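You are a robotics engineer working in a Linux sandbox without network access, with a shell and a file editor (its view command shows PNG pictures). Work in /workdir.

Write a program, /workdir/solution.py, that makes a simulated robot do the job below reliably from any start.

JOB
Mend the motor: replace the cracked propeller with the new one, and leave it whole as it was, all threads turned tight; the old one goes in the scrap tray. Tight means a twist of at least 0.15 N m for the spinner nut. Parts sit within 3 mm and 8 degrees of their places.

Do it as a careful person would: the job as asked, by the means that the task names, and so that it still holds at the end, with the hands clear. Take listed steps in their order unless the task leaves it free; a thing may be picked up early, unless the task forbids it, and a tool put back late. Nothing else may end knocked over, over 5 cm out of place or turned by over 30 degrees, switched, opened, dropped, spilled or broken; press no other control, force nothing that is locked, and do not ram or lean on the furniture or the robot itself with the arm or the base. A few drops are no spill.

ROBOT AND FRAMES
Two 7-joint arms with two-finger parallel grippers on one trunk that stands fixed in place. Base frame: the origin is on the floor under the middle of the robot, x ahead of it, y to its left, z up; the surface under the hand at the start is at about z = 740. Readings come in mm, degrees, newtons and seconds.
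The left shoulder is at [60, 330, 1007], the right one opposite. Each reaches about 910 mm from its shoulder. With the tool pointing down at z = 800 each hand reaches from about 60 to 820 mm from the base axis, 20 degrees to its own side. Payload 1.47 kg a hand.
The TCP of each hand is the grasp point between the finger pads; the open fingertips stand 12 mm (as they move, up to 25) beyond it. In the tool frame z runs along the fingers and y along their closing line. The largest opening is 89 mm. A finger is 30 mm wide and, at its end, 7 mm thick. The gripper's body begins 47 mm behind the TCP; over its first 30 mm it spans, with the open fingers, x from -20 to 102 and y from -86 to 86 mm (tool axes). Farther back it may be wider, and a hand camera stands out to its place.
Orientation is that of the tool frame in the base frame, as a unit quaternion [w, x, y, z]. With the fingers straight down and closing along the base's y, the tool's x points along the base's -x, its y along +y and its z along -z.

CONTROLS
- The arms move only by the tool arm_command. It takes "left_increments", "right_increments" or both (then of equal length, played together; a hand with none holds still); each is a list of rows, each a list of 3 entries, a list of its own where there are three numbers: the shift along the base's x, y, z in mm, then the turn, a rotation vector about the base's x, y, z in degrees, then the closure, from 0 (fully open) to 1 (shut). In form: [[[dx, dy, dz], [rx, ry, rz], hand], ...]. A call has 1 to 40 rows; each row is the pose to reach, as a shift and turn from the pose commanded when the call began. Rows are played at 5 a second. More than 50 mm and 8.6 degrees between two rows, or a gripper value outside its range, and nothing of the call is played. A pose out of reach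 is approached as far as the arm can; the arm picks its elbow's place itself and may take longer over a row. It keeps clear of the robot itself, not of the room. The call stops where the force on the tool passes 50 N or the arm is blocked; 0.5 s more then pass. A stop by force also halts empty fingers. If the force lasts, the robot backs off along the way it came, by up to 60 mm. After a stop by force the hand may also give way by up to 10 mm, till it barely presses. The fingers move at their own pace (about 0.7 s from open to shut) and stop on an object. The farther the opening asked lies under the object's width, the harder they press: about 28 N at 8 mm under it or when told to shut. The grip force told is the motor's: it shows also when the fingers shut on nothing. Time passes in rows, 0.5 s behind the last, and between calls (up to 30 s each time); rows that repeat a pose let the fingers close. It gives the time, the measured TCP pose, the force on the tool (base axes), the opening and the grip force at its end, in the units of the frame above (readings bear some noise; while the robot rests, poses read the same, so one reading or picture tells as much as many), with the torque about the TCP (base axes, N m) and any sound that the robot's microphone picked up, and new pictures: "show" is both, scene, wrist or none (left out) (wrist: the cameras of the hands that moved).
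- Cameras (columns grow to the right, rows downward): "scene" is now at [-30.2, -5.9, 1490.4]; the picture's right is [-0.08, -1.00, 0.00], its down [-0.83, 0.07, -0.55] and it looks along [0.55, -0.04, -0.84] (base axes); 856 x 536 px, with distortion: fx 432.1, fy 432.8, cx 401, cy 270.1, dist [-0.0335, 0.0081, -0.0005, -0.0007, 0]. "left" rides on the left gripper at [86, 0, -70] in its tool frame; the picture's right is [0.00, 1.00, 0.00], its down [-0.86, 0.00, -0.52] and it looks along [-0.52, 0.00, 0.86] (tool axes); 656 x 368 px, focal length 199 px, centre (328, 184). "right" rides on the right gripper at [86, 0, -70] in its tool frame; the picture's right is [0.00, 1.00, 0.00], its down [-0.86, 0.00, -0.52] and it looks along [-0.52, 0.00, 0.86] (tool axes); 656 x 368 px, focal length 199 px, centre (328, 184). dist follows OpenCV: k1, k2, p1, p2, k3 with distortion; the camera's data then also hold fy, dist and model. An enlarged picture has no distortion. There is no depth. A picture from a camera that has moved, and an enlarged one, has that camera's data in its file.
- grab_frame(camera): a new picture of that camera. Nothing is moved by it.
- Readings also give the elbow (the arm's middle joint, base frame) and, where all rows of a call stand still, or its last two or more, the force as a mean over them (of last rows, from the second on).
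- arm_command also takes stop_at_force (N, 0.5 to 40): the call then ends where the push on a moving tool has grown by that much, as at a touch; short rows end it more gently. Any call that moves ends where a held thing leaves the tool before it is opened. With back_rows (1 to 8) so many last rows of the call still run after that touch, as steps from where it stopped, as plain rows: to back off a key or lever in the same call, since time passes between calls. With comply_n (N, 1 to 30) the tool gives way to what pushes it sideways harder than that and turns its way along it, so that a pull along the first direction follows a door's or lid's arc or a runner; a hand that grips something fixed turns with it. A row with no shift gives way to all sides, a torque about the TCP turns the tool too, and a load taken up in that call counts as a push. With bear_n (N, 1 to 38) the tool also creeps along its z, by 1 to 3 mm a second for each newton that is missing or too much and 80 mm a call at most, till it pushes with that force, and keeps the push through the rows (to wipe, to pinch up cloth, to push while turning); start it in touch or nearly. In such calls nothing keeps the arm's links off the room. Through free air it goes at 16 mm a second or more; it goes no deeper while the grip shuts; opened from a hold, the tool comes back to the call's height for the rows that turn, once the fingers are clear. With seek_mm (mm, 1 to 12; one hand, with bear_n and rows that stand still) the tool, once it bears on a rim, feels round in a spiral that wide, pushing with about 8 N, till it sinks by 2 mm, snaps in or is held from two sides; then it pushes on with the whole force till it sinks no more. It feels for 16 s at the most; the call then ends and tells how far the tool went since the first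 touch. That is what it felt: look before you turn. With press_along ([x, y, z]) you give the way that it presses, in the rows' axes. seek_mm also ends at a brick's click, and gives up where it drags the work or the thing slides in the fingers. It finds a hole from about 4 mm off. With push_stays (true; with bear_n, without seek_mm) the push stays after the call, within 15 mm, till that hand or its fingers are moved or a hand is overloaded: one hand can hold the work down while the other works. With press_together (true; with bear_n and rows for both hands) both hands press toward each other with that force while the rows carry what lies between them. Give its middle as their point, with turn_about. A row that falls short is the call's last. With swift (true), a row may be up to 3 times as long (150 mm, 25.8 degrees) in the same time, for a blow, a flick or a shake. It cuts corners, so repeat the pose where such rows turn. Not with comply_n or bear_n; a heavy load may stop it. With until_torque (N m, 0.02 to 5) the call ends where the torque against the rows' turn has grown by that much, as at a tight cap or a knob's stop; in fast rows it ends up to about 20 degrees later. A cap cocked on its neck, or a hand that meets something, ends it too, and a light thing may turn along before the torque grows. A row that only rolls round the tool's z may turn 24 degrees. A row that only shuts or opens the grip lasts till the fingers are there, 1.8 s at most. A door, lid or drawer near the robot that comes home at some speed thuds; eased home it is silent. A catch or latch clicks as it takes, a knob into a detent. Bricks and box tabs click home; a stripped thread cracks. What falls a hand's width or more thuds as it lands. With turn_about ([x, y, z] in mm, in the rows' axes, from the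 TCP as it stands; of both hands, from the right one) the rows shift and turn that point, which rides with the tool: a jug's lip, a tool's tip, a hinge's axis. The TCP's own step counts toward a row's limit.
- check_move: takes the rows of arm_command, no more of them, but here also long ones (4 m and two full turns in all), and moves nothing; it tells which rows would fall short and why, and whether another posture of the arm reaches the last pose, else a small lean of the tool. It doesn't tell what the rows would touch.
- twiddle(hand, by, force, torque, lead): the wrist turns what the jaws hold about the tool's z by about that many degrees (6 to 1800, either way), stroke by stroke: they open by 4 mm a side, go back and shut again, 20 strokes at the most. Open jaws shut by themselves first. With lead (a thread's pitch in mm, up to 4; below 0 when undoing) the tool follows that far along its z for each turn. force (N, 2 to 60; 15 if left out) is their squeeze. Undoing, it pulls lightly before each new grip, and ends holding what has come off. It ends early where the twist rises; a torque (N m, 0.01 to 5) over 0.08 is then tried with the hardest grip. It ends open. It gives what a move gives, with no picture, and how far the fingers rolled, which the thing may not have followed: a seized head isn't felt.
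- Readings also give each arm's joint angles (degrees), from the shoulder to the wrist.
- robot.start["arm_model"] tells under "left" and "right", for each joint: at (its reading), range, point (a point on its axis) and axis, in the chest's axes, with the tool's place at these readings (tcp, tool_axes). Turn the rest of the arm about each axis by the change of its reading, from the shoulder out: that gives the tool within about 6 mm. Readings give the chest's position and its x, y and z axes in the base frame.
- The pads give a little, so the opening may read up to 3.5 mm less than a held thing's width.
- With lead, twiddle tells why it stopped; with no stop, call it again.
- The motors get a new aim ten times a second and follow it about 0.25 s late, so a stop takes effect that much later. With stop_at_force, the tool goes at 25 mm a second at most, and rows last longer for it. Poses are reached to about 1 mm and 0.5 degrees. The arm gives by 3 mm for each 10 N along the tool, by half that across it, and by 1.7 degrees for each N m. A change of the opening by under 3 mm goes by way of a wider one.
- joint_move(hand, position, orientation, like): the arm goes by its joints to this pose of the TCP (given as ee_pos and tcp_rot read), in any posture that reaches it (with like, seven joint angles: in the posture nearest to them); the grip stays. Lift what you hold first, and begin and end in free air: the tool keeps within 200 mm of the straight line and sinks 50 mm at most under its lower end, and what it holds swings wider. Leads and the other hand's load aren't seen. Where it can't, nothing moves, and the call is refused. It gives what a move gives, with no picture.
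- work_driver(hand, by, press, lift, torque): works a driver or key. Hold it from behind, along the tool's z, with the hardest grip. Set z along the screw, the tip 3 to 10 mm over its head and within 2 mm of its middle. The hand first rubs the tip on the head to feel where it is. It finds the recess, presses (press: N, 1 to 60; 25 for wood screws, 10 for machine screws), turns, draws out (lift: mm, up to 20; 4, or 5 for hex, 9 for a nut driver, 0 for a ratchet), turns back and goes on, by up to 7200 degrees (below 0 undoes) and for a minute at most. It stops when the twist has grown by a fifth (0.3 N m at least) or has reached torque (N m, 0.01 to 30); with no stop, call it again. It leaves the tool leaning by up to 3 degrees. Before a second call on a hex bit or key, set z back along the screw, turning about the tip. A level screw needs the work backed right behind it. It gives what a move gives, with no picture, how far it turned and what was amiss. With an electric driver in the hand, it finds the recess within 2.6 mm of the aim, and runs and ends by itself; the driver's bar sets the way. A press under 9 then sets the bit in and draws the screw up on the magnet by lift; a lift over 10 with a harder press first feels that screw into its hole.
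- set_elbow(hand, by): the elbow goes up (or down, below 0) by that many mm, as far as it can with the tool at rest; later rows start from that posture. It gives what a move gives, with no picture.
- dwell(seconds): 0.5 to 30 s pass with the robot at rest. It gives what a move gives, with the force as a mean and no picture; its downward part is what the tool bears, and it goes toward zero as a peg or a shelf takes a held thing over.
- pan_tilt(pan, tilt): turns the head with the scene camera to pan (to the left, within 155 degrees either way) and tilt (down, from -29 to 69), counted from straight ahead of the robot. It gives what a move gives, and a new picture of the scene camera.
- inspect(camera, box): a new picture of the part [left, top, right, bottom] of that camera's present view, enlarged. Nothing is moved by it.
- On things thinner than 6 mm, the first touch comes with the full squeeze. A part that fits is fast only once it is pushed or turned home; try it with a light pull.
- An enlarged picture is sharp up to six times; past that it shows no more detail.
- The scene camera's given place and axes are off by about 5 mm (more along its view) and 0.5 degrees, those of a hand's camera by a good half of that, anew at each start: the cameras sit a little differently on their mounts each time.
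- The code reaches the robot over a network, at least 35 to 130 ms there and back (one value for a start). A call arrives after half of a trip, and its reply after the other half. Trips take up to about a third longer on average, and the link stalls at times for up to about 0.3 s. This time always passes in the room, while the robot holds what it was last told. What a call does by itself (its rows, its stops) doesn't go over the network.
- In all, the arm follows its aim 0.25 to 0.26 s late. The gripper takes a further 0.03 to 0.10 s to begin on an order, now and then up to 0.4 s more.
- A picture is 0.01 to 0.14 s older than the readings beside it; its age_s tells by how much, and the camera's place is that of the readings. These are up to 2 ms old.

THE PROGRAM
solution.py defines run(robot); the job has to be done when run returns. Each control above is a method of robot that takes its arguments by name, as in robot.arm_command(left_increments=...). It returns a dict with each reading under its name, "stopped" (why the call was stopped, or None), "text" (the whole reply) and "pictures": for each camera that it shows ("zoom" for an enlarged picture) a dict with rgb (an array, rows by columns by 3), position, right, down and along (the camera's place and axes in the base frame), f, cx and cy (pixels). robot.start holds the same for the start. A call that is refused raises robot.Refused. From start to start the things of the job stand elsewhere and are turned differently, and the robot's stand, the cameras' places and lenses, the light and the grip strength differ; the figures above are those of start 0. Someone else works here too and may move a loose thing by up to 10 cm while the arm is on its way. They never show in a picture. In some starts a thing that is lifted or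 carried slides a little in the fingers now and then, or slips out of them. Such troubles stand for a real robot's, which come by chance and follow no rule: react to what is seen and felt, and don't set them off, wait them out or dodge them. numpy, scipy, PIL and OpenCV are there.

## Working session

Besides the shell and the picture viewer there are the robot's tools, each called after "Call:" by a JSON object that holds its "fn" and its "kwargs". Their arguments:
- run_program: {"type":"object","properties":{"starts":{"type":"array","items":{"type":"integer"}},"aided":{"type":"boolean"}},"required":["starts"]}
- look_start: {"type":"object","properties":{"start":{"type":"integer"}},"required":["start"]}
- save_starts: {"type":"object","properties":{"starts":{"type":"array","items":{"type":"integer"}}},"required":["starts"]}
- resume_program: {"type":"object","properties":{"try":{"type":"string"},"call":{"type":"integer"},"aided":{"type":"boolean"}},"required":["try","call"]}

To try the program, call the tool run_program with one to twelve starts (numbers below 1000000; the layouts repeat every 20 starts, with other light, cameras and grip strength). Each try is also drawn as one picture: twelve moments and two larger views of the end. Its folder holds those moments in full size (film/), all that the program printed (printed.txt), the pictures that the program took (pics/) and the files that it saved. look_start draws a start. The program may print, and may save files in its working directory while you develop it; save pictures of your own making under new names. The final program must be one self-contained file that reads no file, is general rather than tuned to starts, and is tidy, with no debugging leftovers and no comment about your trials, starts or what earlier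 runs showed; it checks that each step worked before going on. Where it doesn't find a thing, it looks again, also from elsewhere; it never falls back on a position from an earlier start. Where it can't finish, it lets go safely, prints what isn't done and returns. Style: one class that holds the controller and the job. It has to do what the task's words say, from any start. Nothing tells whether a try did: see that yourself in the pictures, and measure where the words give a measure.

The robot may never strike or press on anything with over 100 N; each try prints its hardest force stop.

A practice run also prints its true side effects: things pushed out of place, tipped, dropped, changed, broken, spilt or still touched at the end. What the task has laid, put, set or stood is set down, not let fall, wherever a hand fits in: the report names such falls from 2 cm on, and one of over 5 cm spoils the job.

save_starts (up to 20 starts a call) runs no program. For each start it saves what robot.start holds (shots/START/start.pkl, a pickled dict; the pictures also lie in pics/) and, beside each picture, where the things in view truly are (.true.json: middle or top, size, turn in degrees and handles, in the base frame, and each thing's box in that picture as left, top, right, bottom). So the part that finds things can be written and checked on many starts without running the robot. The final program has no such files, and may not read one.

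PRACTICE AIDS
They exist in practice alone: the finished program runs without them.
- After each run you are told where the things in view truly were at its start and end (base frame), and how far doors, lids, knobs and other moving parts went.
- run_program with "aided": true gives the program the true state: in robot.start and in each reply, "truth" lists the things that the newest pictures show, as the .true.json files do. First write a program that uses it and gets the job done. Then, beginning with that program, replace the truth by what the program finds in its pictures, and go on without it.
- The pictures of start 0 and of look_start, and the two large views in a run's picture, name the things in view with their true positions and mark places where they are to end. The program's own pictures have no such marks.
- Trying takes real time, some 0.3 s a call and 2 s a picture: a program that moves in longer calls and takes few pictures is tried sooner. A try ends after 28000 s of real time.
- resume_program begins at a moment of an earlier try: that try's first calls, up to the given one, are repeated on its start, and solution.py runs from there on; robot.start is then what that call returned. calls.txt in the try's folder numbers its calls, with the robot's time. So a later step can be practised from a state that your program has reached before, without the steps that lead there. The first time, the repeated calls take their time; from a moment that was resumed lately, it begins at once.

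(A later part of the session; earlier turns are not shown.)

View /workdir/tmp/a.png

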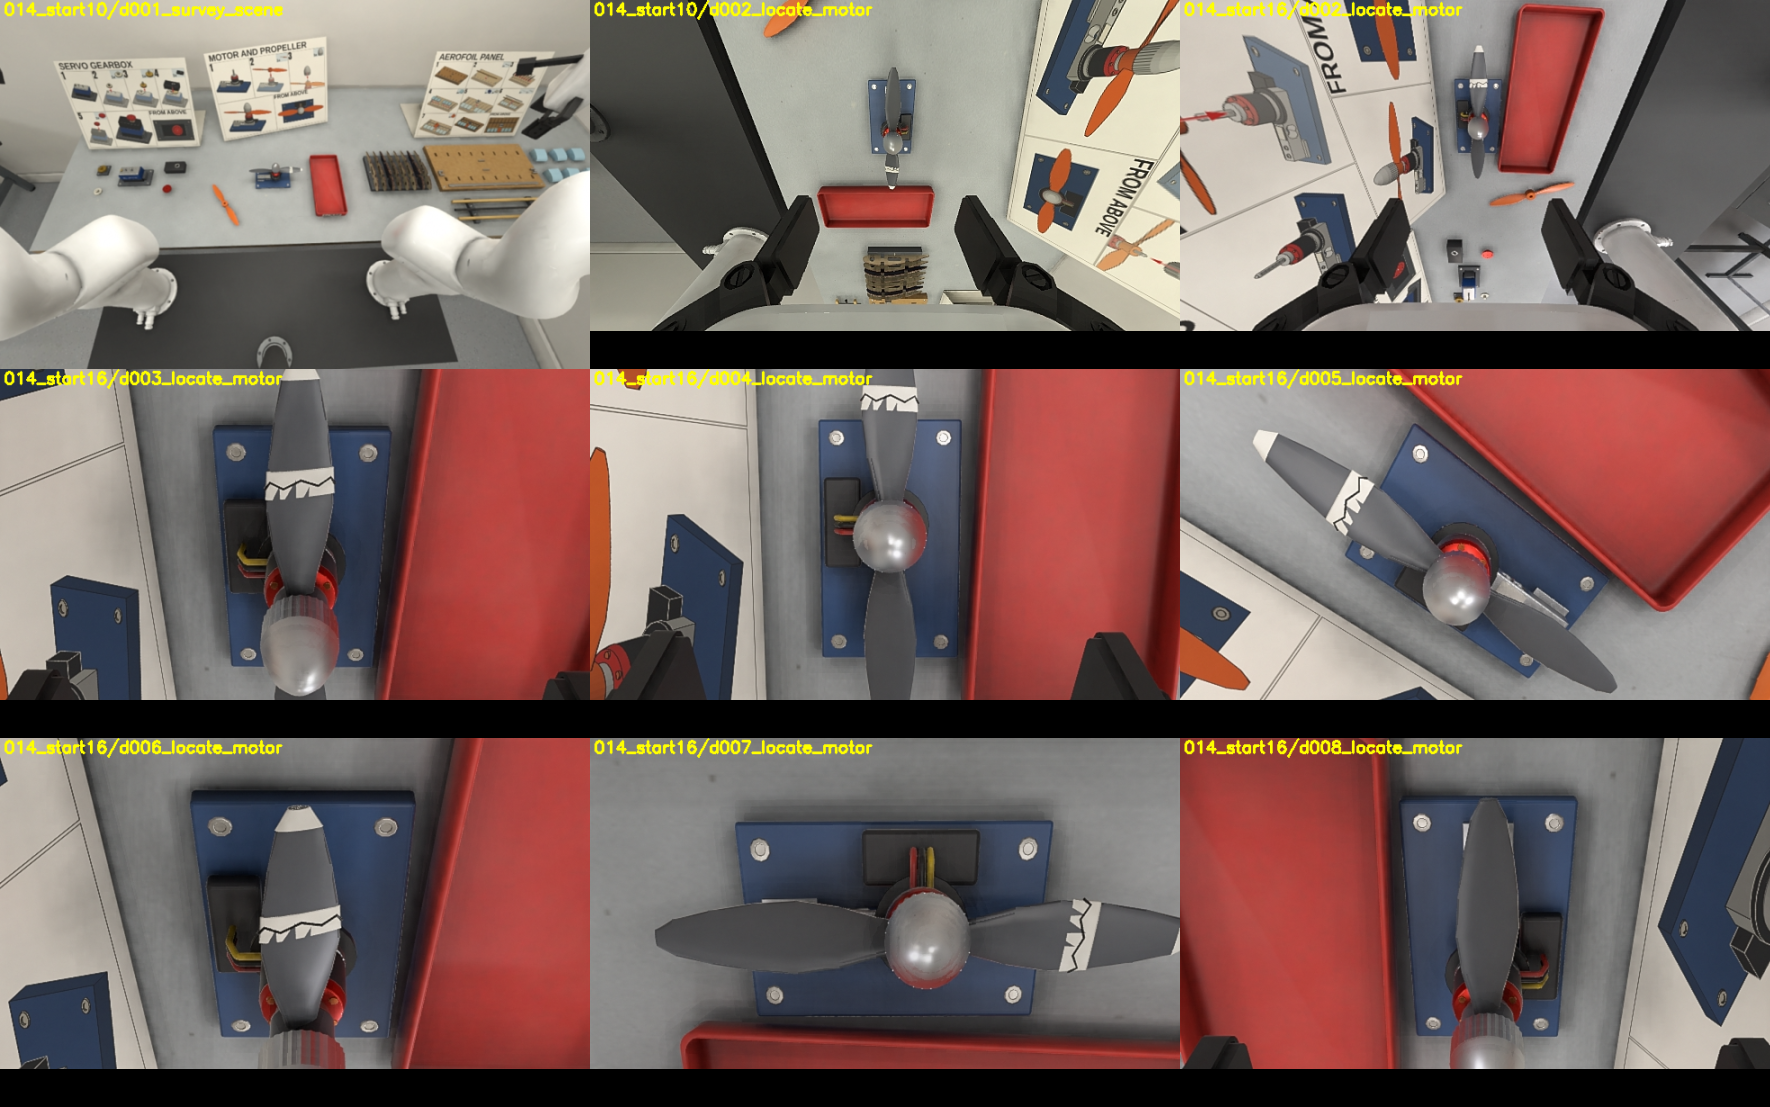

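```bash
cd /workdir && wc core.py && sed -n 1,330p core.py
```

```text
  867  5031 44119 core.py
"""Replace the cracked propeller of the motor with the new one.

One hand does the job while the other waits at the side: it unscrews the spinner
nut and stands it on the table, lays the cracked propeller in the scrap tray,
puts the new one on the shaft and screws the nut back on, tight.

Lengths are in mm and angles in degrees, in the base frame.  Heights named by
constants count from the table top.  A pose of a flat thing is [x, y, z, yaw].
"""
import cv2
import numpy as np
from scipy import ndimage
from scipy.optimize import least_squares
from scipy.spatial import cKDTree
from scipy.spatial.transform import Rotation

UP = np.array([0.0, 0.0, 1.0])
DOWN = np.diag([-1.0, 1.0, -1.0])       # tool axes at yaw 0, fingers straight down
SHOULDER_X, SHOULDER_Y = 60.0, 330.0
TABLE_MIDDLE = (460.0, 0.0)             # of the part that is searched
FULL_OPENING = 89.3
FINGER_REACH = 24.6                     # shut fingertips beyond the TCP

# The stand: a blue plate with four screws, its x along the plate's length.
PLATE_TOP = 8.2
SCREWS = np.array([[x, y, 0.0] for x in (-51, 51) for y in (-26, 26)])
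SHAFT_OFFSET = 10.0                     # from the plate's middle, along its length
BELL_TOP, BELL_RADIUS = 45.0, 13.0
HUB_SEAT = 60.0                         # middle of a propeller that is home
SHAFT_TOP = 76.0

# The nut; its heights are those of its base.
NUT_WIDTH, NUT_HEIGHT = 26.0, 31.0
NUT_SEAT, THREAD_START = 66.0, 72.0
NUT_GRIP = 27.5                         # TCP above the nut's base
PITCH = 1.0
TIGHT = 0.22                            # N m, with a margin over the 0.15 asked for

# The propellers and the tray.
HUB_WIDTH, HUB_HALF_HEIGHT = 20.0, 6.0
HUB_GRIP = 21.0                         # TCP above the hub's middle
BLADE = np.array([[10, 4.7], [20, 6.6], [30, 8.8], [42, 10.4], [55, 9.7], [68, 8.0],
                  [82, 5.0], [88, 2.5]])        # radius, half width
TRAY_FLOOR, TRAY_RIM = 4.0, 25.0

# Per thing: its colour, its outline in one quadrant, and the least match that counts.
PROPELLER = np.vstack([[[0, 10], [6, 8]], BLADE])
SHAPES = {
    "stand": ("blue", np.array([[0, 35], [60, 35]]), 0.35),
    "tray": ("red", np.array([[0, 50], [115, 50]]), 0.3),
    "new propeller": ("orange", PROPELLER, 0.5),
    "cracked propeller": ("grey", PROPELLER, 0.45),
}

# Heights of the TCP.
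CARRY, LOOK, TRAVEL, PARK = 118.0, 145.0, 225.0, 370.0

# Views of the stand: wrist yaw, pitch, range, and how far off the picture's middle it lies.
STAND_VIEWS = [(90, 0, 255, 0), (90, 25, 240, 0), (35, 0, 260, 20),
               (90, -15, 290, 0), (180, 0, 260, 28), (270, 0, 255, 0)]


class PropellerJob:
    """Controller and job.  A step that goes wrong raises RuntimeError and is tried again."""

    def __init__(self, robot):
        self.robot = robot
        self.state = dict(robot.start)
        self.table = 740.0
        self.cast = {}                  # colour cast of each camera
        self.mount = np.zeros(6)        # correction of the hand camera, in the tool frame
        self.shift = {name: np.zeros(3) for name in ("scene", "left", "right")}
        self.seen = {}                  # where each thing was last seen or put
        self.on_shaft = {"nut", "cracked propeller"}
        self.held = None
        self.axis = self.blade_yaw = self.clutter = None
        self.use("right")

    # ------------------------------------------------------------------ geometry

    @staticmethod
    def turn(yaw):
        return Rotation.from_euler("z", yaw, degrees=True).as_matrix()

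    @staticmethod
    def rays(angles):
        """Level unit vectors at these angles."""
        angles = np.radians(angles)
        return np.stack([np.cos(angles), np.sin(angles), np.zeros_like(angles)], -1)

    @staticmethod
    def blade_angle(angle):
        """The same line's angle between -90 and 90."""
        return (angle + 90) % 180 - 90

    @staticmethod
    def grid(centre, half, step):
        """A level square of points, indexed by x and then y."""
        ticks = np.arange(-int(half / step), int(half / step) + 1) * step
        x, y = np.meshgrid(ticks, ticks, indexing="ij")
        return np.stack([x, y, np.zeros_like(x)], -1) + centre[:3]

    def at(self, place, height):
        """The point at this height over the table, above a place."""
        return np.array([place[0], place[1], self.table + height])

    # ------------------------------------------------------------------ the arm

    def use(self, hand):
        self.hand = hand
        self.side = 1 if hand == "left" else -1
        self.closure = max(0.0, 1 - self.opening / FULL_OPENING)
        self.aim = (self.tcp, self.axes)

    @property
    def tcp(self):
        return np.array(self.state[self.hand + "_ee_pos"], float)

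    @property
    def axes(self):
        w, x, y, z = self.state[self.hand + "_tcp_rot"]
        return Rotation.from_quat([x, y, z, w]).as_matrix()

    @property
    def opening(self):
        return self.state[self.hand + "_opening"]

    @property
    def yaw(self):
        return self.attitude(self.axes)[0]

    def call(self, control, **arguments):
        reply = getattr(self.robot, control)(**arguments)
        self.state.update(reply)
        return reply

    def bearing(self, place):
        """How far inward of the shoulder a place lies."""
        inward = SHOULDER_Y - self.side * place[1]
        return np.degrees(np.arctan2(inward, place[0] - SHOULDER_X))

    def wrist_angle(self, place, yaw):
        """About where the last joint stands when the tool points down there."""
        return self.side * yaw + self.bearing(place) - 180

    def attitude(self, axes):
        """The yaw, unwrapped by the last joint's reading, and the tilt of tool axes."""
        level = axes @ DOWN
        yaw = np.degrees(np.arctan2(level[1, 0] - level[0, 1], level[0, 0] + level[1, 1]))
        excess = self.state[self.hand + "_joint angles"][6] - self.wrist_angle(self.tcp, yaw)
        yaw += self.side * 360 * round(excess / 360)
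        return yaw, Rotation.from_matrix(self.turn(-yaw) @ level).as_rotvec(degrees=True)

    def yaw_along(self, place, line):
        """A tool yaw along a line that the wrist reaches, rather with the camera on the near side."""
        options = [yaw for yaw in line % 180 + 180 * np.arange(-2, 2)
                   if abs(self.wrist_angle(place, yaw)) < 150]
        return min(options, key=lambda yaw: self.side * yaw / 400 - np.cos(np.radians(yaw)))

    def move(self, goal=None, yaw=None, pitch=0, opening=None, step=35, hold=2, **options):
        """Move in a straight line; True if a force that was felt for ended the move."""
        begin, begin_axes = self.aim
        begin_yaw, begin_tilt = self.attitude(begin_axes)
        goal = begin if goal is None else np.asarray(goal, float)
        swing = 0 if yaw is None else yaw - begin_yaw
        lean = np.zeros(3) if yaw is None else np.array([0, pitch, 0]) - begin_tilt
        if opening is not None:
            self.closure = 1 - opening / FULL_OPENING
        count = int(np.ceil(max(1, np.linalg.norm(goal - begin) / step,
                                np.hypot(swing, np.linalg.norm(lean)) / 8)))
        poses = [(begin + (goal - begin) * part,
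                  self.turn(begin_yaw + swing * part)
                  @ Rotation.from_rotvec(begin_tilt + lean * part, degrees=True).as_matrix() @ DOWN)
                 for part in np.minimum(np.arange(1, count + hold + 1) / count, 1)]
        batch = 40 if abs(swing) < 150 else 20
        for first in range(0, len(poses), batch):
            origin, origin_axes = self.aim
            rows = [[(place - origin).tolist(),
                     Rotation.from_matrix(axes @ origin_axes.T).as_rotvec(degrees=True).tolist(),
                     float(self.closure)] for place, axes in poses[first:first + batch]]
            reply = self.call("arm_command", **{self.hand + "_increments": rows}, **options)
            self.aim = poses[first + len(rows) - 1]
            short = "out of reach" in reply["text"]
            if reply["stopped"] or short or "bear_n" in options:
                self.aim = (self.tcp, self.axes)
                self.check_held()
                if short or not options:
                    raise RuntimeError("the arm stopped short: %s" % (reply["stopped"] or "out of reach"))
                return True
        if hold:
            # The next rows count from the pose commanded, which the joints' friction
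            # leaves somewhere between the pose asked for and the pose reached.
            place, axes = self.aim
            lag = Rotation.from_matrix(self.axes @ axes.T).as_rotvec()
            self.aim = (place + 0.6 * (self.tcp - place), Rotation.from_rotvec(0.4 * lag).as_matrix() @ axes)
        self.check_held()
        return False

    def settle(self, goal, yaw):
        """Go to a pose nearby and correct until the hand is there."""
        self.move(goal, yaw, step=12)
        for _ in range(4):
            if np.linalg.norm(self.tcp - goal) < 0.7:
                break
            self.move(goal, yaw, hold=1)

    def lower(self, height, force=4, step=1.5):
        """Go straight down, feeling; True if something was touched."""
        return self.move(self.at(self.aim[0], height), step=step, hold=0, stop_at_force=force)

    def rise(self, height, step=35):
        if self.tcp[2] < self.table + height - 2:
            self.move(self.at(self.aim[0], height), step=step, hold=0)

    def travel(self, place, height, yaw, opening):
        """Take the empty hand to a height above a place; far moves and turns go over everything."""
        if np.linalg.norm(self.tcp[:2] - place[:2]) > 40 or abs(yaw - self.yaw) > 30:
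            self.rise(TRAVEL)
            self.move(self.at(place, max(height, TRAVEL)), yaw, opening=opening, hold=0)
        self.rise(min(height, LOOK))
        self.move(self.at(place, height), yaw, opening=opening, hold=3)

    def carry(self, place, yaw):
        """Lift what is held over the shaft's height and take it to a place."""
        self.rise(CARRY, step=8)
        self.move(self.at(place, CARRY), yaw, step=18)

    def park(self):
        """Raise the hand and take it aside, in the posture that the yaw ranges are reckoned for."""
        self.rise(PARK)
        place, yaw = self.at([330, self.side * 580], PARK), self.side * 130
        x, y, z, w = Rotation.from_matrix(self.turn(yaw) @ DOWN).as_quat()
        self.call("joint_move", hand=self.hand, position=place.tolist(), orientation=[w, x, y, z],
                  like=[self.bearing(place), -10, 0, 110, 0, 85, self.wrist_angle(place, yaw)])
        self.aim = (self.tcp, self.axes)

    def grips(self, thing):
        width = NUT_WIDTH if thing == "nut" else HUB_WIDTH
        return width - 2.5 < self.opening < width + 1.5 and self.state[self.hand + "_gripper_force"] > 5

    def check_held(self):
        if self.held and self.opening < HUB_WIDTH - 8:
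            thing, self.held = self.held, None
            self.seen[thing] = np.append(self.tcp, self.yaw)
            raise RuntimeError("the %s slipped out of the fingers" % thing)

    def grasp(self, thing, place, height, yaw):
        """Feel down round a thing with the fingers as they stand and shut them; True if it is held."""
        self.move(self.at(place, self.aim[0][2] - self.table), yaw, step=12, hold=1)
        if self.lower(height + 3, force=5, step=4):
            raise RuntimeError("something is in the fingers' way at the %s" % thing)
        self.settle(self.at(place, height), yaw)
        before = self.opening
        self.move(opening=0, hold=4)
        if self.grips(thing):
            self.held = thing
            return True
        self.move(opening=before, hold=4)
        return False

    def release(self):
        self.held = None
        self.move(opening=self.opening + 14, hold=4)

    def twiddle(self, by, force, torque):
        """Turn the nut along its thread; gives why the turning ended early, if it did."""
        reply = self.call("twiddle", hand=self.hand, by=by, force=force, torque=torque,
                          lead=PITCH * float(np.sign(by)))
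        self.aim = (self.tcp, self.axes)
        self.closure = 1.0 if self.grips("nut") else 1 - (NUT_WIDTH + 12) / FULL_OPENING
        return reply["stopped"] or ""

    def feel_top(self):
        """The z of whatever tops the shaft, felt with shut fingers."""
        self.travel(self.axis, LOOK, self.yaw_along(self.axis, self.blade_yaw), opening=0)
        self.settle(self.at(self.axis, LOOK - 6), self.yaw)
        touched = self.lower(NUT_SEAT + NUT_HEIGHT + FINGER_REACH - 8, force=3, step=1)
        top = self.tcp[2] - FINGER_REACH
        self.rise(LOOK)
        if not touched:
            raise RuntimeError("no nut is felt on the shaft")
        return top

    # ------------------------------------------------------------------ pictures

    @staticmethod
    def project(view, points):
        """Pixels at which points appear."""
        ray = points - view["position"]
        depth = np.maximum(ray @ view["along"], 1e-3)
        x, y = ray @ view["right"] / depth, ray @ view["down"] / depth
        if view.get("dist") is not None:
            k1, k2, p1, p2, k3 = view["dist"]
            r2 = np.minimum(x * x + y * y, 3)
            radial = 1 + r2 * (k1 + r2 * (k2 + r2 * k3))
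            x, y = (x * radial + 2 * p1 * x * y + p2 * (r2 + 2 * x * x),
                    y * radial + 2 * p2 * x * y + p1 * (r2 + 2 * y * y))
        return np.stack([view["cx"] + view["f"] * x, view["cy"] + view.get("fy", view["f"]) * y], -1)

    def sample(self, view, points, image=None):
        """The picture's values at a two-dimensional array of points; black outside the picture."""
        pixels = np.clip(self.project(view, points) - 0.5, -9, 9999).astype(np.float32)
        return cv2.remap(view["image"] if image is None else image,
                         pixels[..., 0], pixels[..., 1], cv2.INTER_LINEAR)

    @staticmethod
    def remount(view, mount):
        """A hand camera's view, with the camera shifted and turned in the tool frame."""
        tilt = Rotation.from_rotvec(view["axes"] @ mount[3:], degrees=True).as_matrix()
        return dict(view, position=view["position"] + view["axes"] @ mount[:3],
                    **{name: tilt @ view[name] for name in ("right", "down", "along")})

    def develop(self, camera, picture):
        """Correct a picture's camera, and scale its colours so that the table is 1, 1, 1."""
        view = dict(picture, position=picture["position"] - self.shift[camera], tcp=self.tcp, axes=self.axes)
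        if camera != "scene":
            view = self.remount(view, self.mount)
        image = picture["rgb"].astype(np.float32)
        middle = self.at(TABLE_MIDDLE if camera == "scene" else self.tcp, 0)
        pixels = self.sample(view, self.grid(middle, 300, 4), cv2.blur(image, (3, 3))).reshape(-1, 3)
        pixels = pixels[pixels.min(1) > 60]
        if len(pixels) < 20:
            raise RuntimeError("the %s camera does not see the table" % camera)
        tints = np.log(pixels / pixels[:, 1:2])
        if camera not in self.cast:
            counts, reds, blues = np.histogram2d(tints[:, 0], tints[:, 2], bins=200, range=[[-0.5, 0.5]] * 2)
            red, blue = np.unravel_index(ndimage.gaussian_filter(counts, 2).argmax(), counts.shape)
            self.cast[camera] = np.array([reds[red:red + 2].mean(), 0, blues[blue:blue + 2].mean()])
        strangeness = np.abs(tints - self.cast[camera]).max(1)
        level = np.percentile(pixels[strangeness <= max(0.03, np.percentile(strangeness, 5)), 1], 60)
```

```bash
cd /workdir && sed -n 330,800p core.py
```

```text
        level = np.percentile(pixels[strangeness <= max(0.03, np.percentile(strangeness, 5)), 1], 60)
        view["image"] = (image / np.exp(self.cast[camera]) / level).astype(np.float32)
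        return view

    def look(self, camera=None):
        camera = camera or self.hand
        return self.develop(camera, self.call("grab_frame", camera=camera)["pictures"][camera])

    def look_closely(self, points, margin):
        """An enlarged picture by the hand's camera that holds these points and a margin round them."""
        start = self.robot.start
        first = start["pictures"][self.hand]
        w, x, y, z = start[self.hand + "_tcp_rot"]
        turned = self.axes @ Rotation.from_quat([x, y, z, w]).as_matrix().T
        now = dict(first, position=self.tcp + turned @ (first["position"] - start[self.hand + "_ee_pos"]),
                   axes=self.axes, **{name: turned @ first[name] for name in ("right", "down", "along")})
        rim = np.atleast_2d(points)[:, None] + margin * self.rays(np.arange(0, 360, 45))
        pixels = self.project(self.remount(now, self.mount), rim).reshape(-1, 2)
        size = first["rgb"].shape[1::-1]
        box = np.concatenate([np.clip(pixels.min(0), 0, np.subtract(size, 40)), np.clip(pixels.max(0), 40, size)])
        reply = self.call("inspect", camera=self.hand, box=[int(edge) for edge in box])
        return self.develop(self.hand, reply["pictures"]["zoom"])

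    @staticmethod
    def colours(image):
        """Masks of the colours that the things of the job and their surroundings have."""
        r, g, b = np.moveaxis(image, -1, 0)
        high, low = image.max(-1), image.min(-1)
        warm, hue = r - b > 0.4 * r + 0.04, (g - b) / np.maximum(r - b, 0.01)
        neutral = high - low < 0.16 * high + 0.02
        paper = (r > 1.075 * b) & (r < 1.3 * b) & (g > 0.75)
        return {"orange": warm & (hue > 0.18) & (hue < 0.5), "red": warm & (hue <= 0.18),
                "blue": b > 1.35 * r + 0.03, "grey": neutral & (g > 0.33) & (g < 0.66),
                "paper": paper, "table": neutral & ~paper & (g > 0.66) & (g < 1.35),
                "hidden": high < 0.3}

    # ------------------------------------------------------------------ finding things

    def match(self, view, thing, centre, reach, yaws=range(0, 180, 4)):
        """The pose of a flat thing within reach of a centre, at the centre's z, or None."""
        colour, outline, least = SHAPES[thing]
        step, size = max(1.5, reach / 150), np.linalg.norm(outline[-1]) + 12
        points = self.grid(centre, reach + size, step)
        masks = self.colours(self.sample(view, points))
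        inner = (masks[colour] + 0.4 * masks["hidden"]).astype(np.float32)
        outer = inner + ndimage.binary_opening(masks["paper"], iterations=round(5 / step))
        near = np.linalg.norm(points - centre[:3], axis=-1) <= reach
        best = (least, None)
        for yaw in yaws:
            x, y, _ = np.abs(np.moveaxis(self.grid(np.zeros(3), size, step) @ self.turn(yaw), -1, 0))
            beyond = np.maximum(x - outline[-1, 0], y - np.interp(x, *outline.T))
            inside, band = np.float32(beyond <= 0), np.float32((beyond > 1) & (beyond < 9))
            score = near * (cv2.filter2D(inner, -1, inside / inside.sum())
                            - cv2.filter2D(outer, -1, band / band.sum()))
            index = np.unravel_index(score.argmax(), score.shape)
            if score[index] > best[0]:
                best = (score[index], np.append(points[index], yaw))
        return best[1]

    def fit_blades(self, view, pose):
        """The exact pose of the new propeller from the edges of its blades, or None."""
        radii = np.arange(24, 86, 2.0)
        slope = np.gradient(np.interp(radii, *BLADE.T), radii)
        edge = np.vstack([np.c_[radii, np.interp(radii, *BLADE.T)], np.c_[np.full(6, 88), np.linspace(0, 1.5, 6)]])
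        normal = np.vstack([np.c_[-slope, np.ones_like(slope)], np.tile([1, 0], (6, 1))])
        normal /= np.linalg.norm(normal, axis=1, keepdims=True)
        mirrors = [[x, y] for x in (1, -1) for y in (1, -1)]
        edge, normal = (np.pad(np.vstack([part * m for m in mirrors]), ((0, 0), (0, 1))) for part in (edge, normal))
        orange = cv2.GaussianBlur(view["image"][..., 1] - view["image"][..., 2], (0, 0), 0.7)
        eye = view["position"]
        for span in (7.0, 4.0, 2.5):
            ticks = np.arange(-span, span + 0.1, 0.25)
            lines = (edge[:, None] + ticks[:, None] * normal[:, None]) @ self.turn(pose[3]).T + pose[:3]
            profiles = ndimage.gaussian_filter1d(self.sample(view, lines, orange), 2, axis=1, mode="nearest")
            fall = np.maximum(-np.gradient(profiles, axis=1), 0)
            clear = fall.sum(1) > 0.08
            if clear.mean() < 0.5:
                return None
            weights = fall[clear] ** 3
            found = np.einsum("ij,ijk->ik", weights / weights.sum(1, keepdims=True), lines[clear])

            def misfit(trial):
                level = eye + (found - eye) * (trial[2] - eye[2]) / (found[0, 2] - eye[2])
                local = (level - trial[:3]) @ self.turn(trial[3])
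                return ((local - edge[clear]) * normal[clear]).sum(1) - trial[4]

            fit = least_squares(misfit, np.append(pose, 0), loss="soft_l1", f_scale=0.3)
            pose = fit.x[:4]
        return pose if np.median(np.abs(fit.fun)) < 0.6 and abs(fit.x[4]) < 1.2 else None

    def find_nut(self, view, centre, reach):
        """The pose of the nut standing on the table within reach of a centre, or None.

        It is as grey as the table, but has a seam of shadow at its foot and a glint on top.
        """
        centre = self.at(centre, 0)
        blur = 0.6 * view["f"] / np.linalg.norm(centre - view["position"])
        image = cv2.GaussianBlur(view["image"], (0, 0), max(blur, 0.3))
        high, low = image.max(-1), image.min(-1)
        plain = (high > 0.42) & (high - low < 0.25 * high)
        layers = np.dstack([np.log(image.mean(-1) + 0.05), plain]).astype(np.float32)
        points = self.grid(centre, reach, 1.5)
        toward = view["position"] - points
        facing = np.degrees(np.arctan2(toward[..., 1], toward[..., 0]))
        seams, plains = [], []
        for angle in range(-100, 101, 20):
            out = self.rays(facing + angle)
            body, foot, ground = (self.sample(view, points + out * radius + UP * z, layers)
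                                  for radius, z in ((8, 22), (13.3, 0.5), (19, 0)))
            seams.append(np.minimum(ground[..., 0], body[..., 0] + 0.05) - foot[..., 0])
            plains += [body[..., 1], body[..., 1], foot[..., 1], ground[..., 1]]
        crown = np.array([self.sample(view, points + spot, layers)
                          for spot in self.grid(26 * UP, 6, 3).reshape(-1, 3)])
        glint = crown[..., 0].max(0) - self.sample(view, points + 13 * self.rays(facing) + 12 * UP, layers)[..., 0]
        score = (np.sort(np.clip(seams, -0.3, 0.25), 0)[:8].mean(0) + 0.3 * np.clip(glint, 0, 0.4)
                 - 0.7 * (2 - np.mean(plains, 0) - crown[..., 1].mean(0)))
        index = np.unravel_index(score.argmax(), score.shape)
        return np.append(points[index], 0) if score[index] > 0.19 else None

    def fit_nut(self, view, pose):
        """The exact place of the standing nut from the near edge of its base."""
        light = cv2.GaussianBlur(np.log(view["image"].mean(-1) + 0.05), (0, 0), 1)
        place = self.at(pose, 2)
        for span in (4.0, 2.0, 1.5):
            toward = view["position"] - place
            out = self.rays(np.degrees(np.arctan2(toward[1], toward[0])) + np.arange(-75, 76, 3))
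            ticks = np.arange(-span, span + 0.05, 0.1)
            profiles = self.sample(view, place + out[:, None] * (12.6 + ticks[:, None]), light)
            fall = -np.gradient(ndimage.gaussian_filter(profiles, (1.5, 2), mode="nearest"), axis=1)
            weights = np.maximum(fall, 0) ** 3 + 1e-12
            beyond = weights @ ticks / weights.sum(1)
            place[:2] += least_squares(lambda shift: out[:, :2] @ shift - beyond, np.zeros(2),
                                       loss="soft_l1", f_scale=0.2).x
        return np.append(self.at(place, 0), 0)

    def find_screws(self, view, plate):
        """Pairs of a screw's number and its pixel, for the screws of the plate that show whole."""
        step = 0.3
        points = self.grid(plate, 80, step)
        image = cv2.GaussianBlur(self.sample(view, points), (0, 0), 1)
        blue = self.colours(image)["blue"]
        radius = np.linalg.norm(self.grid(np.zeros(3), 7.5, step), axis=-1)
        ring, core = np.float32((radius > 5.7) & (radius <= 7.5)), np.float32(radius <= 3)
        labels, count = ndimage.label(
            (cv2.filter2D(np.float32(blue), -1, ring / ring.sum()) > 0.9)
            & (cv2.filter2D(np.float32(~blue & (image[..., 0] > 0.55)), -1, core / core.sum()) > 0.75))
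        expected = SCREWS @ self.turn(plate[3]).T + plate[:3]
        found = []
        for label in range(1, count + 1):
            head = points[labels == label].mean(0)
            window = np.linalg.norm(points - head, axis=-1) < 10
            spots, red = points[window], image[window, 0]
            for _ in range(2):
                away = np.linalg.norm(spots - head, axis=-1)
                dark, bright = np.median(red[(away > 6) & (away < 7.5)]), np.median(red[away < 4])
                weights = np.clip(2.5 * (red - dark) / (bright - dark) - 0.5, 0, 1) * (away < 6)
                head = weights @ spots / weights.sum()
            misses = np.linalg.norm(expected - head, axis=1)
            if misses.min() < 20:
                found.append((misses.argmin(), self.project(view, head)))
        return found

    def find(self, view, thing, centre, reach):
        """The pose of a thing on the table within reach of a centre, or None."""
        if thing == "nut":
            return self.find_nut(view, centre, reach)
        height = {"stand": PLATE_TOP, "tray": TRAY_RIM}.get(thing, HUB_HALF_HEIGHT)
        return self.match(view, thing, self.at(centre, height), reach)

    def search_table(self, things):
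        """Look for things all over the table, turning the head if need be; gives the last view."""
        missing = list(things)
        for pan in (None, 0, 25, -25):
            if pan is not None:
                self.call("pan_tilt", pan=pan, tilt=55)
            view = self.look("scene")
            for thing in list(missing):
                pose = self.find(view, thing, TABLE_MIDDLE, 420)
                if pose is not None:
                    self.seen[thing] = pose
                    missing.remove(thing)
            if not missing:
                return view
        raise RuntimeError("not found: " + ", ".join(missing))

    def sight(self, thing, opening):
        """Bring the hand over a thing on the table, wherever it lies by now; gives its pose and the grip's yaw."""
        misses = 0
        for _ in range(7):
            guess = self.seen[thing]
            yaw = self.grip_yaw(thing, guess)
            self.travel(guess, TRAVEL if misses else LOOK, yaw, FULL_OPENING if misses else opening)
            pose = self.find(self.look(), thing, guess, 170 if misses else 130)
            if pose is None:
                misses += 1
                if misses > 1:
                    self.park()
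                    self.search_table([thing])
                continue
            self.seen[thing] = pose
            if not misses and np.linalg.norm(pose[:2] - guess[:2]) < 25:
                if thing == "nut":
                    return pose, yaw
                swing = self.blade_angle(pose[3] - yaw)
                if abs(swing) < 10:
                    return pose, yaw + swing
            misses = 0
        raise RuntimeError("the %s is not found" % thing)

    def see_new_propeller(self, centre, yaw, spread):
        """The exact pose of the new propeller, which is expected near this centre and yaw, or None."""
        view = self.look_closely(centre + np.outer([-88, 88], self.rays(yaw)), 25)
        pose = self.match(view, "new propeller", centre, 12, yaw + np.arange(-spread, spread + 1, 2))
        return None if pose is None else self.fit_blades(view, pose)

    # ------------------------------------------------------------------ room on the table

    def map_clutter(self, view):
        """Note every point that is not free table within the stand's surroundings."""
        points = self.grid(self.at(self.seen["stand"], 0), 400, 2)
        image = self.sample(view, points)
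        bare = self.colours(image)["table"]
        labels, _ = ndimage.label(ndimage.binary_opening(ndimage.median_filter(bare, 3), iterations=2))
        around = labels[np.linalg.norm(points - points[200, 200], axis=-1) < 160]
        self.clutter = points[labels != np.bincount(around[around > 0], minlength=1).argmax()][::3, :2]

    def clearance(self, points):
        """How far points lie from the clutter, the blades on the shaft and the loose things."""
        taken = [self.clutter, self.axis[:2] + np.outer(np.arange(-88, 89, 8), self.rays(self.blade_yaw)[:2])]
        return cKDTree(np.vstack(taken)).query(points[..., :2])[0]

    def grip_yaw(self, thing, pose):
        if thing != "nut":
            return self.yaw_along(pose, pose[3])
        finger = np.array([[x, y, 0] for x in (-15, 0, 15) for y in (-45, -28, 28, 45)])
        yaws = [self.yaw_along(pose, line) for line in range(0, 180, 15)]
        return max(yaws, key=lambda yaw: min(self.clearance(finger @ self.turn(yaw).T + pose[:3]).min(), 20)
                   - abs(self.side * yaw - 90) / 50)

    def free_spot(self, thing):
        """A place near the motor with room for a thing and the fingers; a propeller lies as on the shaft."""
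        spots = self.grid(self.axis, 260, 10).reshape(-1, 3)
        body = np.outer([0] if thing == "nut" else np.arange(-80, 81, 20), self.rays(self.blade_yaw))
        room = self.clearance(spots[:, None] + body).min(1)
        reach = np.linalg.norm(spots[:, :2] - [SHOULDER_X, self.side * SHOULDER_Y], axis=1)
        merit = (np.minimum(room, 65) - 0.08 * np.linalg.norm(spots - self.axis, axis=1)
                 - 0.3 * np.maximum(spots[:, 0] - self.axis[0], 0) - np.maximum(np.abs(reach - 480) - 170, 0))
        return spots[merit.argmax()]

    def set_aside(self):
        """Set what is held down on a free spot of the table."""
        thing = self.held
        rest = NUT_GRIP if thing == "nut" else HUB_HALF_HEIGHT + HUB_GRIP
        for _ in range(4):
            spot = self.free_spot(thing)
            self.carry(spot, self.yaw_along(spot, self.blade_yaw))
            self.move(self.at(spot, rest + 20), step=15)
            self.lower(rest - 10, force=3)
            if self.tcp[2] < self.table + rest + 6:
                self.seen[thing] = np.append(self.tcp, self.yaw)
                self.release()
                self.rise(LOOK)
                return
            self.clutter = np.vstack([self.clutter, spot[:2]])
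        raise RuntimeError("no free spot for the %s" % thing)

    # ------------------------------------------------------------------ the steps

    def survey(self):
        """Clear the view, find the things and choose the hand that reaches them best."""
        for hand in ("left", "right"):
            self.use(hand)
            self.park()
        self.map_clutter(self.search_table(["stand", "tray", "new propeller"]))
        places = np.array([pose[:2] for pose in self.seen.values()])
        left, right = (np.linalg.norm(places - [SHOULDER_X, y], axis=1).max() for y in (SHOULDER_Y, -SHOULDER_Y))
        self.use("left" if left < right else "right")

    def locate_motor(self):
        """Find the shaft, and with it the hand camera's true place, from the plate's screws."""
        self.mount, self.shift[self.hand] = np.zeros(6), np.zeros(3)
        self.travel(self.seen["stand"], TRAVEL, self.side * 90, FULL_OPENING)
        first = self.look()
        plate = self.find(first, "stand", self.seen["stand"], 60)
        if plate is None:
            raise RuntimeError("the hand's camera does not see the stand")
        lens, ahead = first["axes"].T @ (first["position"] - first["tcp"]), first["axes"].T @ first["along"]
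        views = []
        for yaw, pitch, distance, aside in STAND_VIEWS:
            axes = self.turn(self.side * yaw) @ Rotation.from_euler("y", pitch, degrees=True).as_matrix() @ DOWN
            sight = Rotation.from_euler("y", aside, degrees=True).apply(ahead)
            place = plate[:3] - axes @ (distance * sight + lens)
            place[2] = max(place[2], self.table + 135)
            self.move(place, self.side * yaw, pitch, hold=3)
            views.append(self.look_closely(SCREWS @ self.turn(plate[3]).T + plate[:3], 30))
        self.move(self.at(plate, TRAVEL), self.yaw, hold=0)
        sightings = [(view, *screw) for view in views for screw in self.find_screws(view, plate)]
        if len(sightings) < 12:
            raise RuntimeError("too few of the stand's screws are seen")

        def misfit(trial):
            screws = SCREWS @ self.turn(trial[9]).T + trial[6:9]
            return np.concatenate([(self.project(self.remount(view, trial[:6]), screws[number]) - pixel)
                                   * 2500 / view["f"] for view, number, pixel in sightings]
                                  + [trial[:3] / 4, trial[3:6] / 0.4])

        fit = least_squares(misfit, np.append(np.zeros(6), plate), loss="soft_l1")
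        if np.median(np.abs(fit.fun)) > 3:
            raise RuntimeError("the views of the stand do not agree")
        self.mount, plate = fit.x[:6], fit.x[6:]
        ends = [plate[:3] + way * SHAFT_OFFSET * self.rays(plate[3]) for way in (1, -1)]
        bell = BELL_RADIUS * self.rays(np.arange(0, 360, 5)[None]) + (BELL_TOP - PLATE_TOP) * UP
        shaft = max(ends, key=lambda end: sum(
            self.colours(self.sample(self.remount(view, self.mount), end + bell))["red"].sum() for view in views))
        # The camera rides on the tool, so what its given places do not turn with the tool is an error of theirs.
        rows = [np.c_[view["axes"], np.eye(3)] for view in views] + [np.c_[np.zeros((3, 3)), np.eye(3) / 4]]
        gaps = [view["position"] - view["tcp"] for view in views] + [np.zeros(3)]
        self.shift[self.hand] = np.linalg.lstsq(np.vstack(rows), np.concatenate(gaps), rcond=None)[0][3:]
        self.axis, self.blade_yaw = shaft - self.shift[self.hand], plate[3]
        self.table = self.axis[2] - PLATE_TOP
        table = self.feel_top() - NUT_SEAT - NUT_HEIGHT
        if abs(table - self.table) > 2.5:
            raise RuntimeError("the nut is not felt where it is seen")
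        self.table = table
        error = (self.seen["stand"][:3] - plate[:3]) * [1, 1, 0]
        self.shift["scene"] += error
        self.clutter -= error[:2]
        for pose in self.seen.values():
            pose[:3] -= error

    def unscrew_nut(self):
        """Turn the nut off its thread; ends holding it."""
        yaw = 30 if self.hand == "left" else -200
        height = self.feel_top() - self.table - NUT_HEIGHT + NUT_GRIP
        self.travel(self.axis, LOOK, yaw, NUT_WIDTH + 16)
        if self.lower(height + 3, force=5, step=4):
            raise RuntimeError("something is in the fingers' way at the nut")
        for _ in range(6):
            self.settle(self.at(self.axis, min(height, THREAD_START + NUT_GRIP)), yaw)
            self.twiddle(-900, force=25, torque=0.5)
            if self.grips("nut"):
                self.held = "nut"
                return
            height = self.tcp[2] - self.table
        raise RuntimeError("the nut does not come off")

    def pick_from_table(self, thing):
        """Pick a thing up from where it lies, with a last look from close by."""
        nut = thing == "nut"
        opening, height = (NUT_WIDTH + 18, NUT_GRIP) if nut else (HUB_WIDTH + 11, HUB_HALF_HEIGHT + HUB_GRIP)
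        for _ in range(4):
            pose, yaw = self.sight(thing, opening)
            self.move(self.at(pose, LOOK - 15), yaw, hold=0)
            if self.lower(height + 50, force=5, step=5):
                raise RuntimeError("something is in the way above the %s" % thing)
            self.move(hold=2)
            if nut:
                view = self.look_closely(pose[:3], 45)
                pose = self.find_nut(view, pose, 15)
                pose = None if pose is None else self.fit_nut(view, pose)
            elif thing == "new propeller":
                pose = self.see_new_propeller(pose[:3], yaw, 8)
            else:
                pose = self.find(self.look(), thing, pose, 15)
            if pose is not None:
                self.seen[thing] = pose
                if self.grasp(thing, pose, height, yaw if nut else yaw + self.blade_angle(pose[3] - yaw)):
                    return
        raise RuntimeError("the %s could not be picked up" % thing)

    def remove_nut(self):
        if "nut" in self.on_shaft:
            self.unscrew_nut()
            self.set_aside()
            self.on_shaft.discard("nut")

    def scrap_old_propeller(self):
        thing = "cracked propeller"
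        yaw = self.yaw_along(self.axis, self.blade_yaw)
        self.travel(self.axis, LOOK, yaw, HUB_WIDTH + 14)
        view = self.look()
        pose = self.match(view, thing, self.at(self.axis, HUB_SEAT), 5)
        if pose is None and thing in self.seen:
            self.pick_from_table(thing)
        elif pose is None or not self.grasp(thing, self.axis, HUB_SEAT + HUB_GRIP, yaw + self.blade_angle(pose[3] - yaw)):
            raise RuntimeError("the cracked propeller is not on the shaft")
        tray = self.seen["tray"]
        for _ in range(4):
            self.carry(tray, self.yaw_along(tray, tray[3]))
            pose = self.find(self.look(), "tray", tray, 130)
            if pose is None:
                self.set_aside()
                self.park()
                self.search_table(["tray"])
                raise RuntimeError("the tray was not where it had been")
            there = np.linalg.norm(pose[:2] - tray[:2]) < 10 and abs(self.blade_angle(pose[3] - tray[3])) < 9
            tray = self.seen["tray"] = pose
            if there:
                break
        rest = TRAY_FLOOR + HUB_HALF_HEIGHT + HUB_GRIP
        self.move(self.at(self.aim[0], TRAY_RIM + rest + 5), step=18, hold=1)
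        self.lower(rest - 10, force=3)
        if self.tcp[2] > self.table + rest + 8:
            raise RuntimeError("the cracked propeller does not reach the tray's floor")
        self.seen[thing] = np.append(self.tcp, self.yaw)
        self.release()
        self.rise(LOOK)

    def thread_new_propeller(self):
        """Take the new propeller from the table and slide it down the shaft."""
        thing = "new propeller"
        self.pick_from_table(thing)
        here = self.yaw
        yaw = min((self.blade_yaw % 180 + 180 * k for k in range(-2, 2)),
                  key=lambda yaw: abs(yaw - here) + 999 * (abs(self.wrist_angle(self.axis, yaw)) > 145))
        self.carry(self.axis, yaw)
        home = HUB_SEAT + HUB_GRIP
        hover = SHAFT_TOP + HUB_HALF_HEIGHT + HUB_GRIP + 6
        self.move(self.at(self.axis, hover), yaw)
        for _ in range(3):
            for _ in range(4):
                pose = self.see_new_propeller(self.tcp - HUB_GRIP * UP, self.yaw, 16)
                if pose is None or abs(self.tcp[2] - HUB_GRIP - pose[2]) > 7:
                    raise RuntimeError("the new propeller sits askew in the fingers")
                miss, twist = self.axis[:2] - pose[:2], self.blade_angle(self.blade_yaw - pose[3])
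                if np.linalg.norm(miss) < 0.6 and abs(twist) < 1.5:
                    break
                self.move(self.at(self.aim[0][:2] + miss, hover), self.yaw + twist)
            self.lower(home - 8)
            if self.tcp[2] > self.table + home + 1.2:
                self.move(bear_n=9, seek_mm=4)
            if self.tcp[2] < self.table + home + 8:
                self.release()
                return
            self.move(self.at(self.aim[0], hover), step=8)
        raise RuntimeError("the new propeller does not go on the shaft")

    def new_propeller_error(self):
        """How far the new propeller on the shaft stands above its seat and is turned, or None if it is not there."""
        yaw = self.yaw_along(self.axis, self.blade_yaw)
        self.travel(self.axis, LOOK, yaw, HUB_WIDTH + 14)
        seat = self.at(self.axis, HUB_SEAT)
        view = self.look()
        pose = self.match(view, "new propeller", seat, 12)
        pose = None if pose is None else self.fit_blades(view, pose)
        if pose is None or np.linalg.norm(pose[:2] - seat[:2]) > 3:
            return None
        return pose[2] - seat[2], self.blade_angle(pose[3] - self.blade_yaw)

    def fit_new_propeller(self):
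        thing = "new propeller"
        if thing not in self.on_shaft or self.new_propeller_error() is None:
            self.on_shaft.add(thing)
            self.thread_new_propeller()
        for _ in range(4):
            error = self.new_propeller_error()
            if error is None:
                raise RuntimeError("the new propeller is not on the shaft")
            lift, twist = error
            if lift < 2 and abs(twist) < 3:
                return
            yaw = self.yaw
            if self.grasp(thing, self.axis, HUB_SEAT + max(lift, 0) + HUB_GRIP, yaw + twist):
                self.held = None
                self.move(self.aim[0], yaw)
                self.move(bear_n=6)
                self.release()
        raise RuntimeError("the new propeller does not sit straight")

    def refit_nut(self):
        yaw = 200 if self.hand == "left" else -40
```

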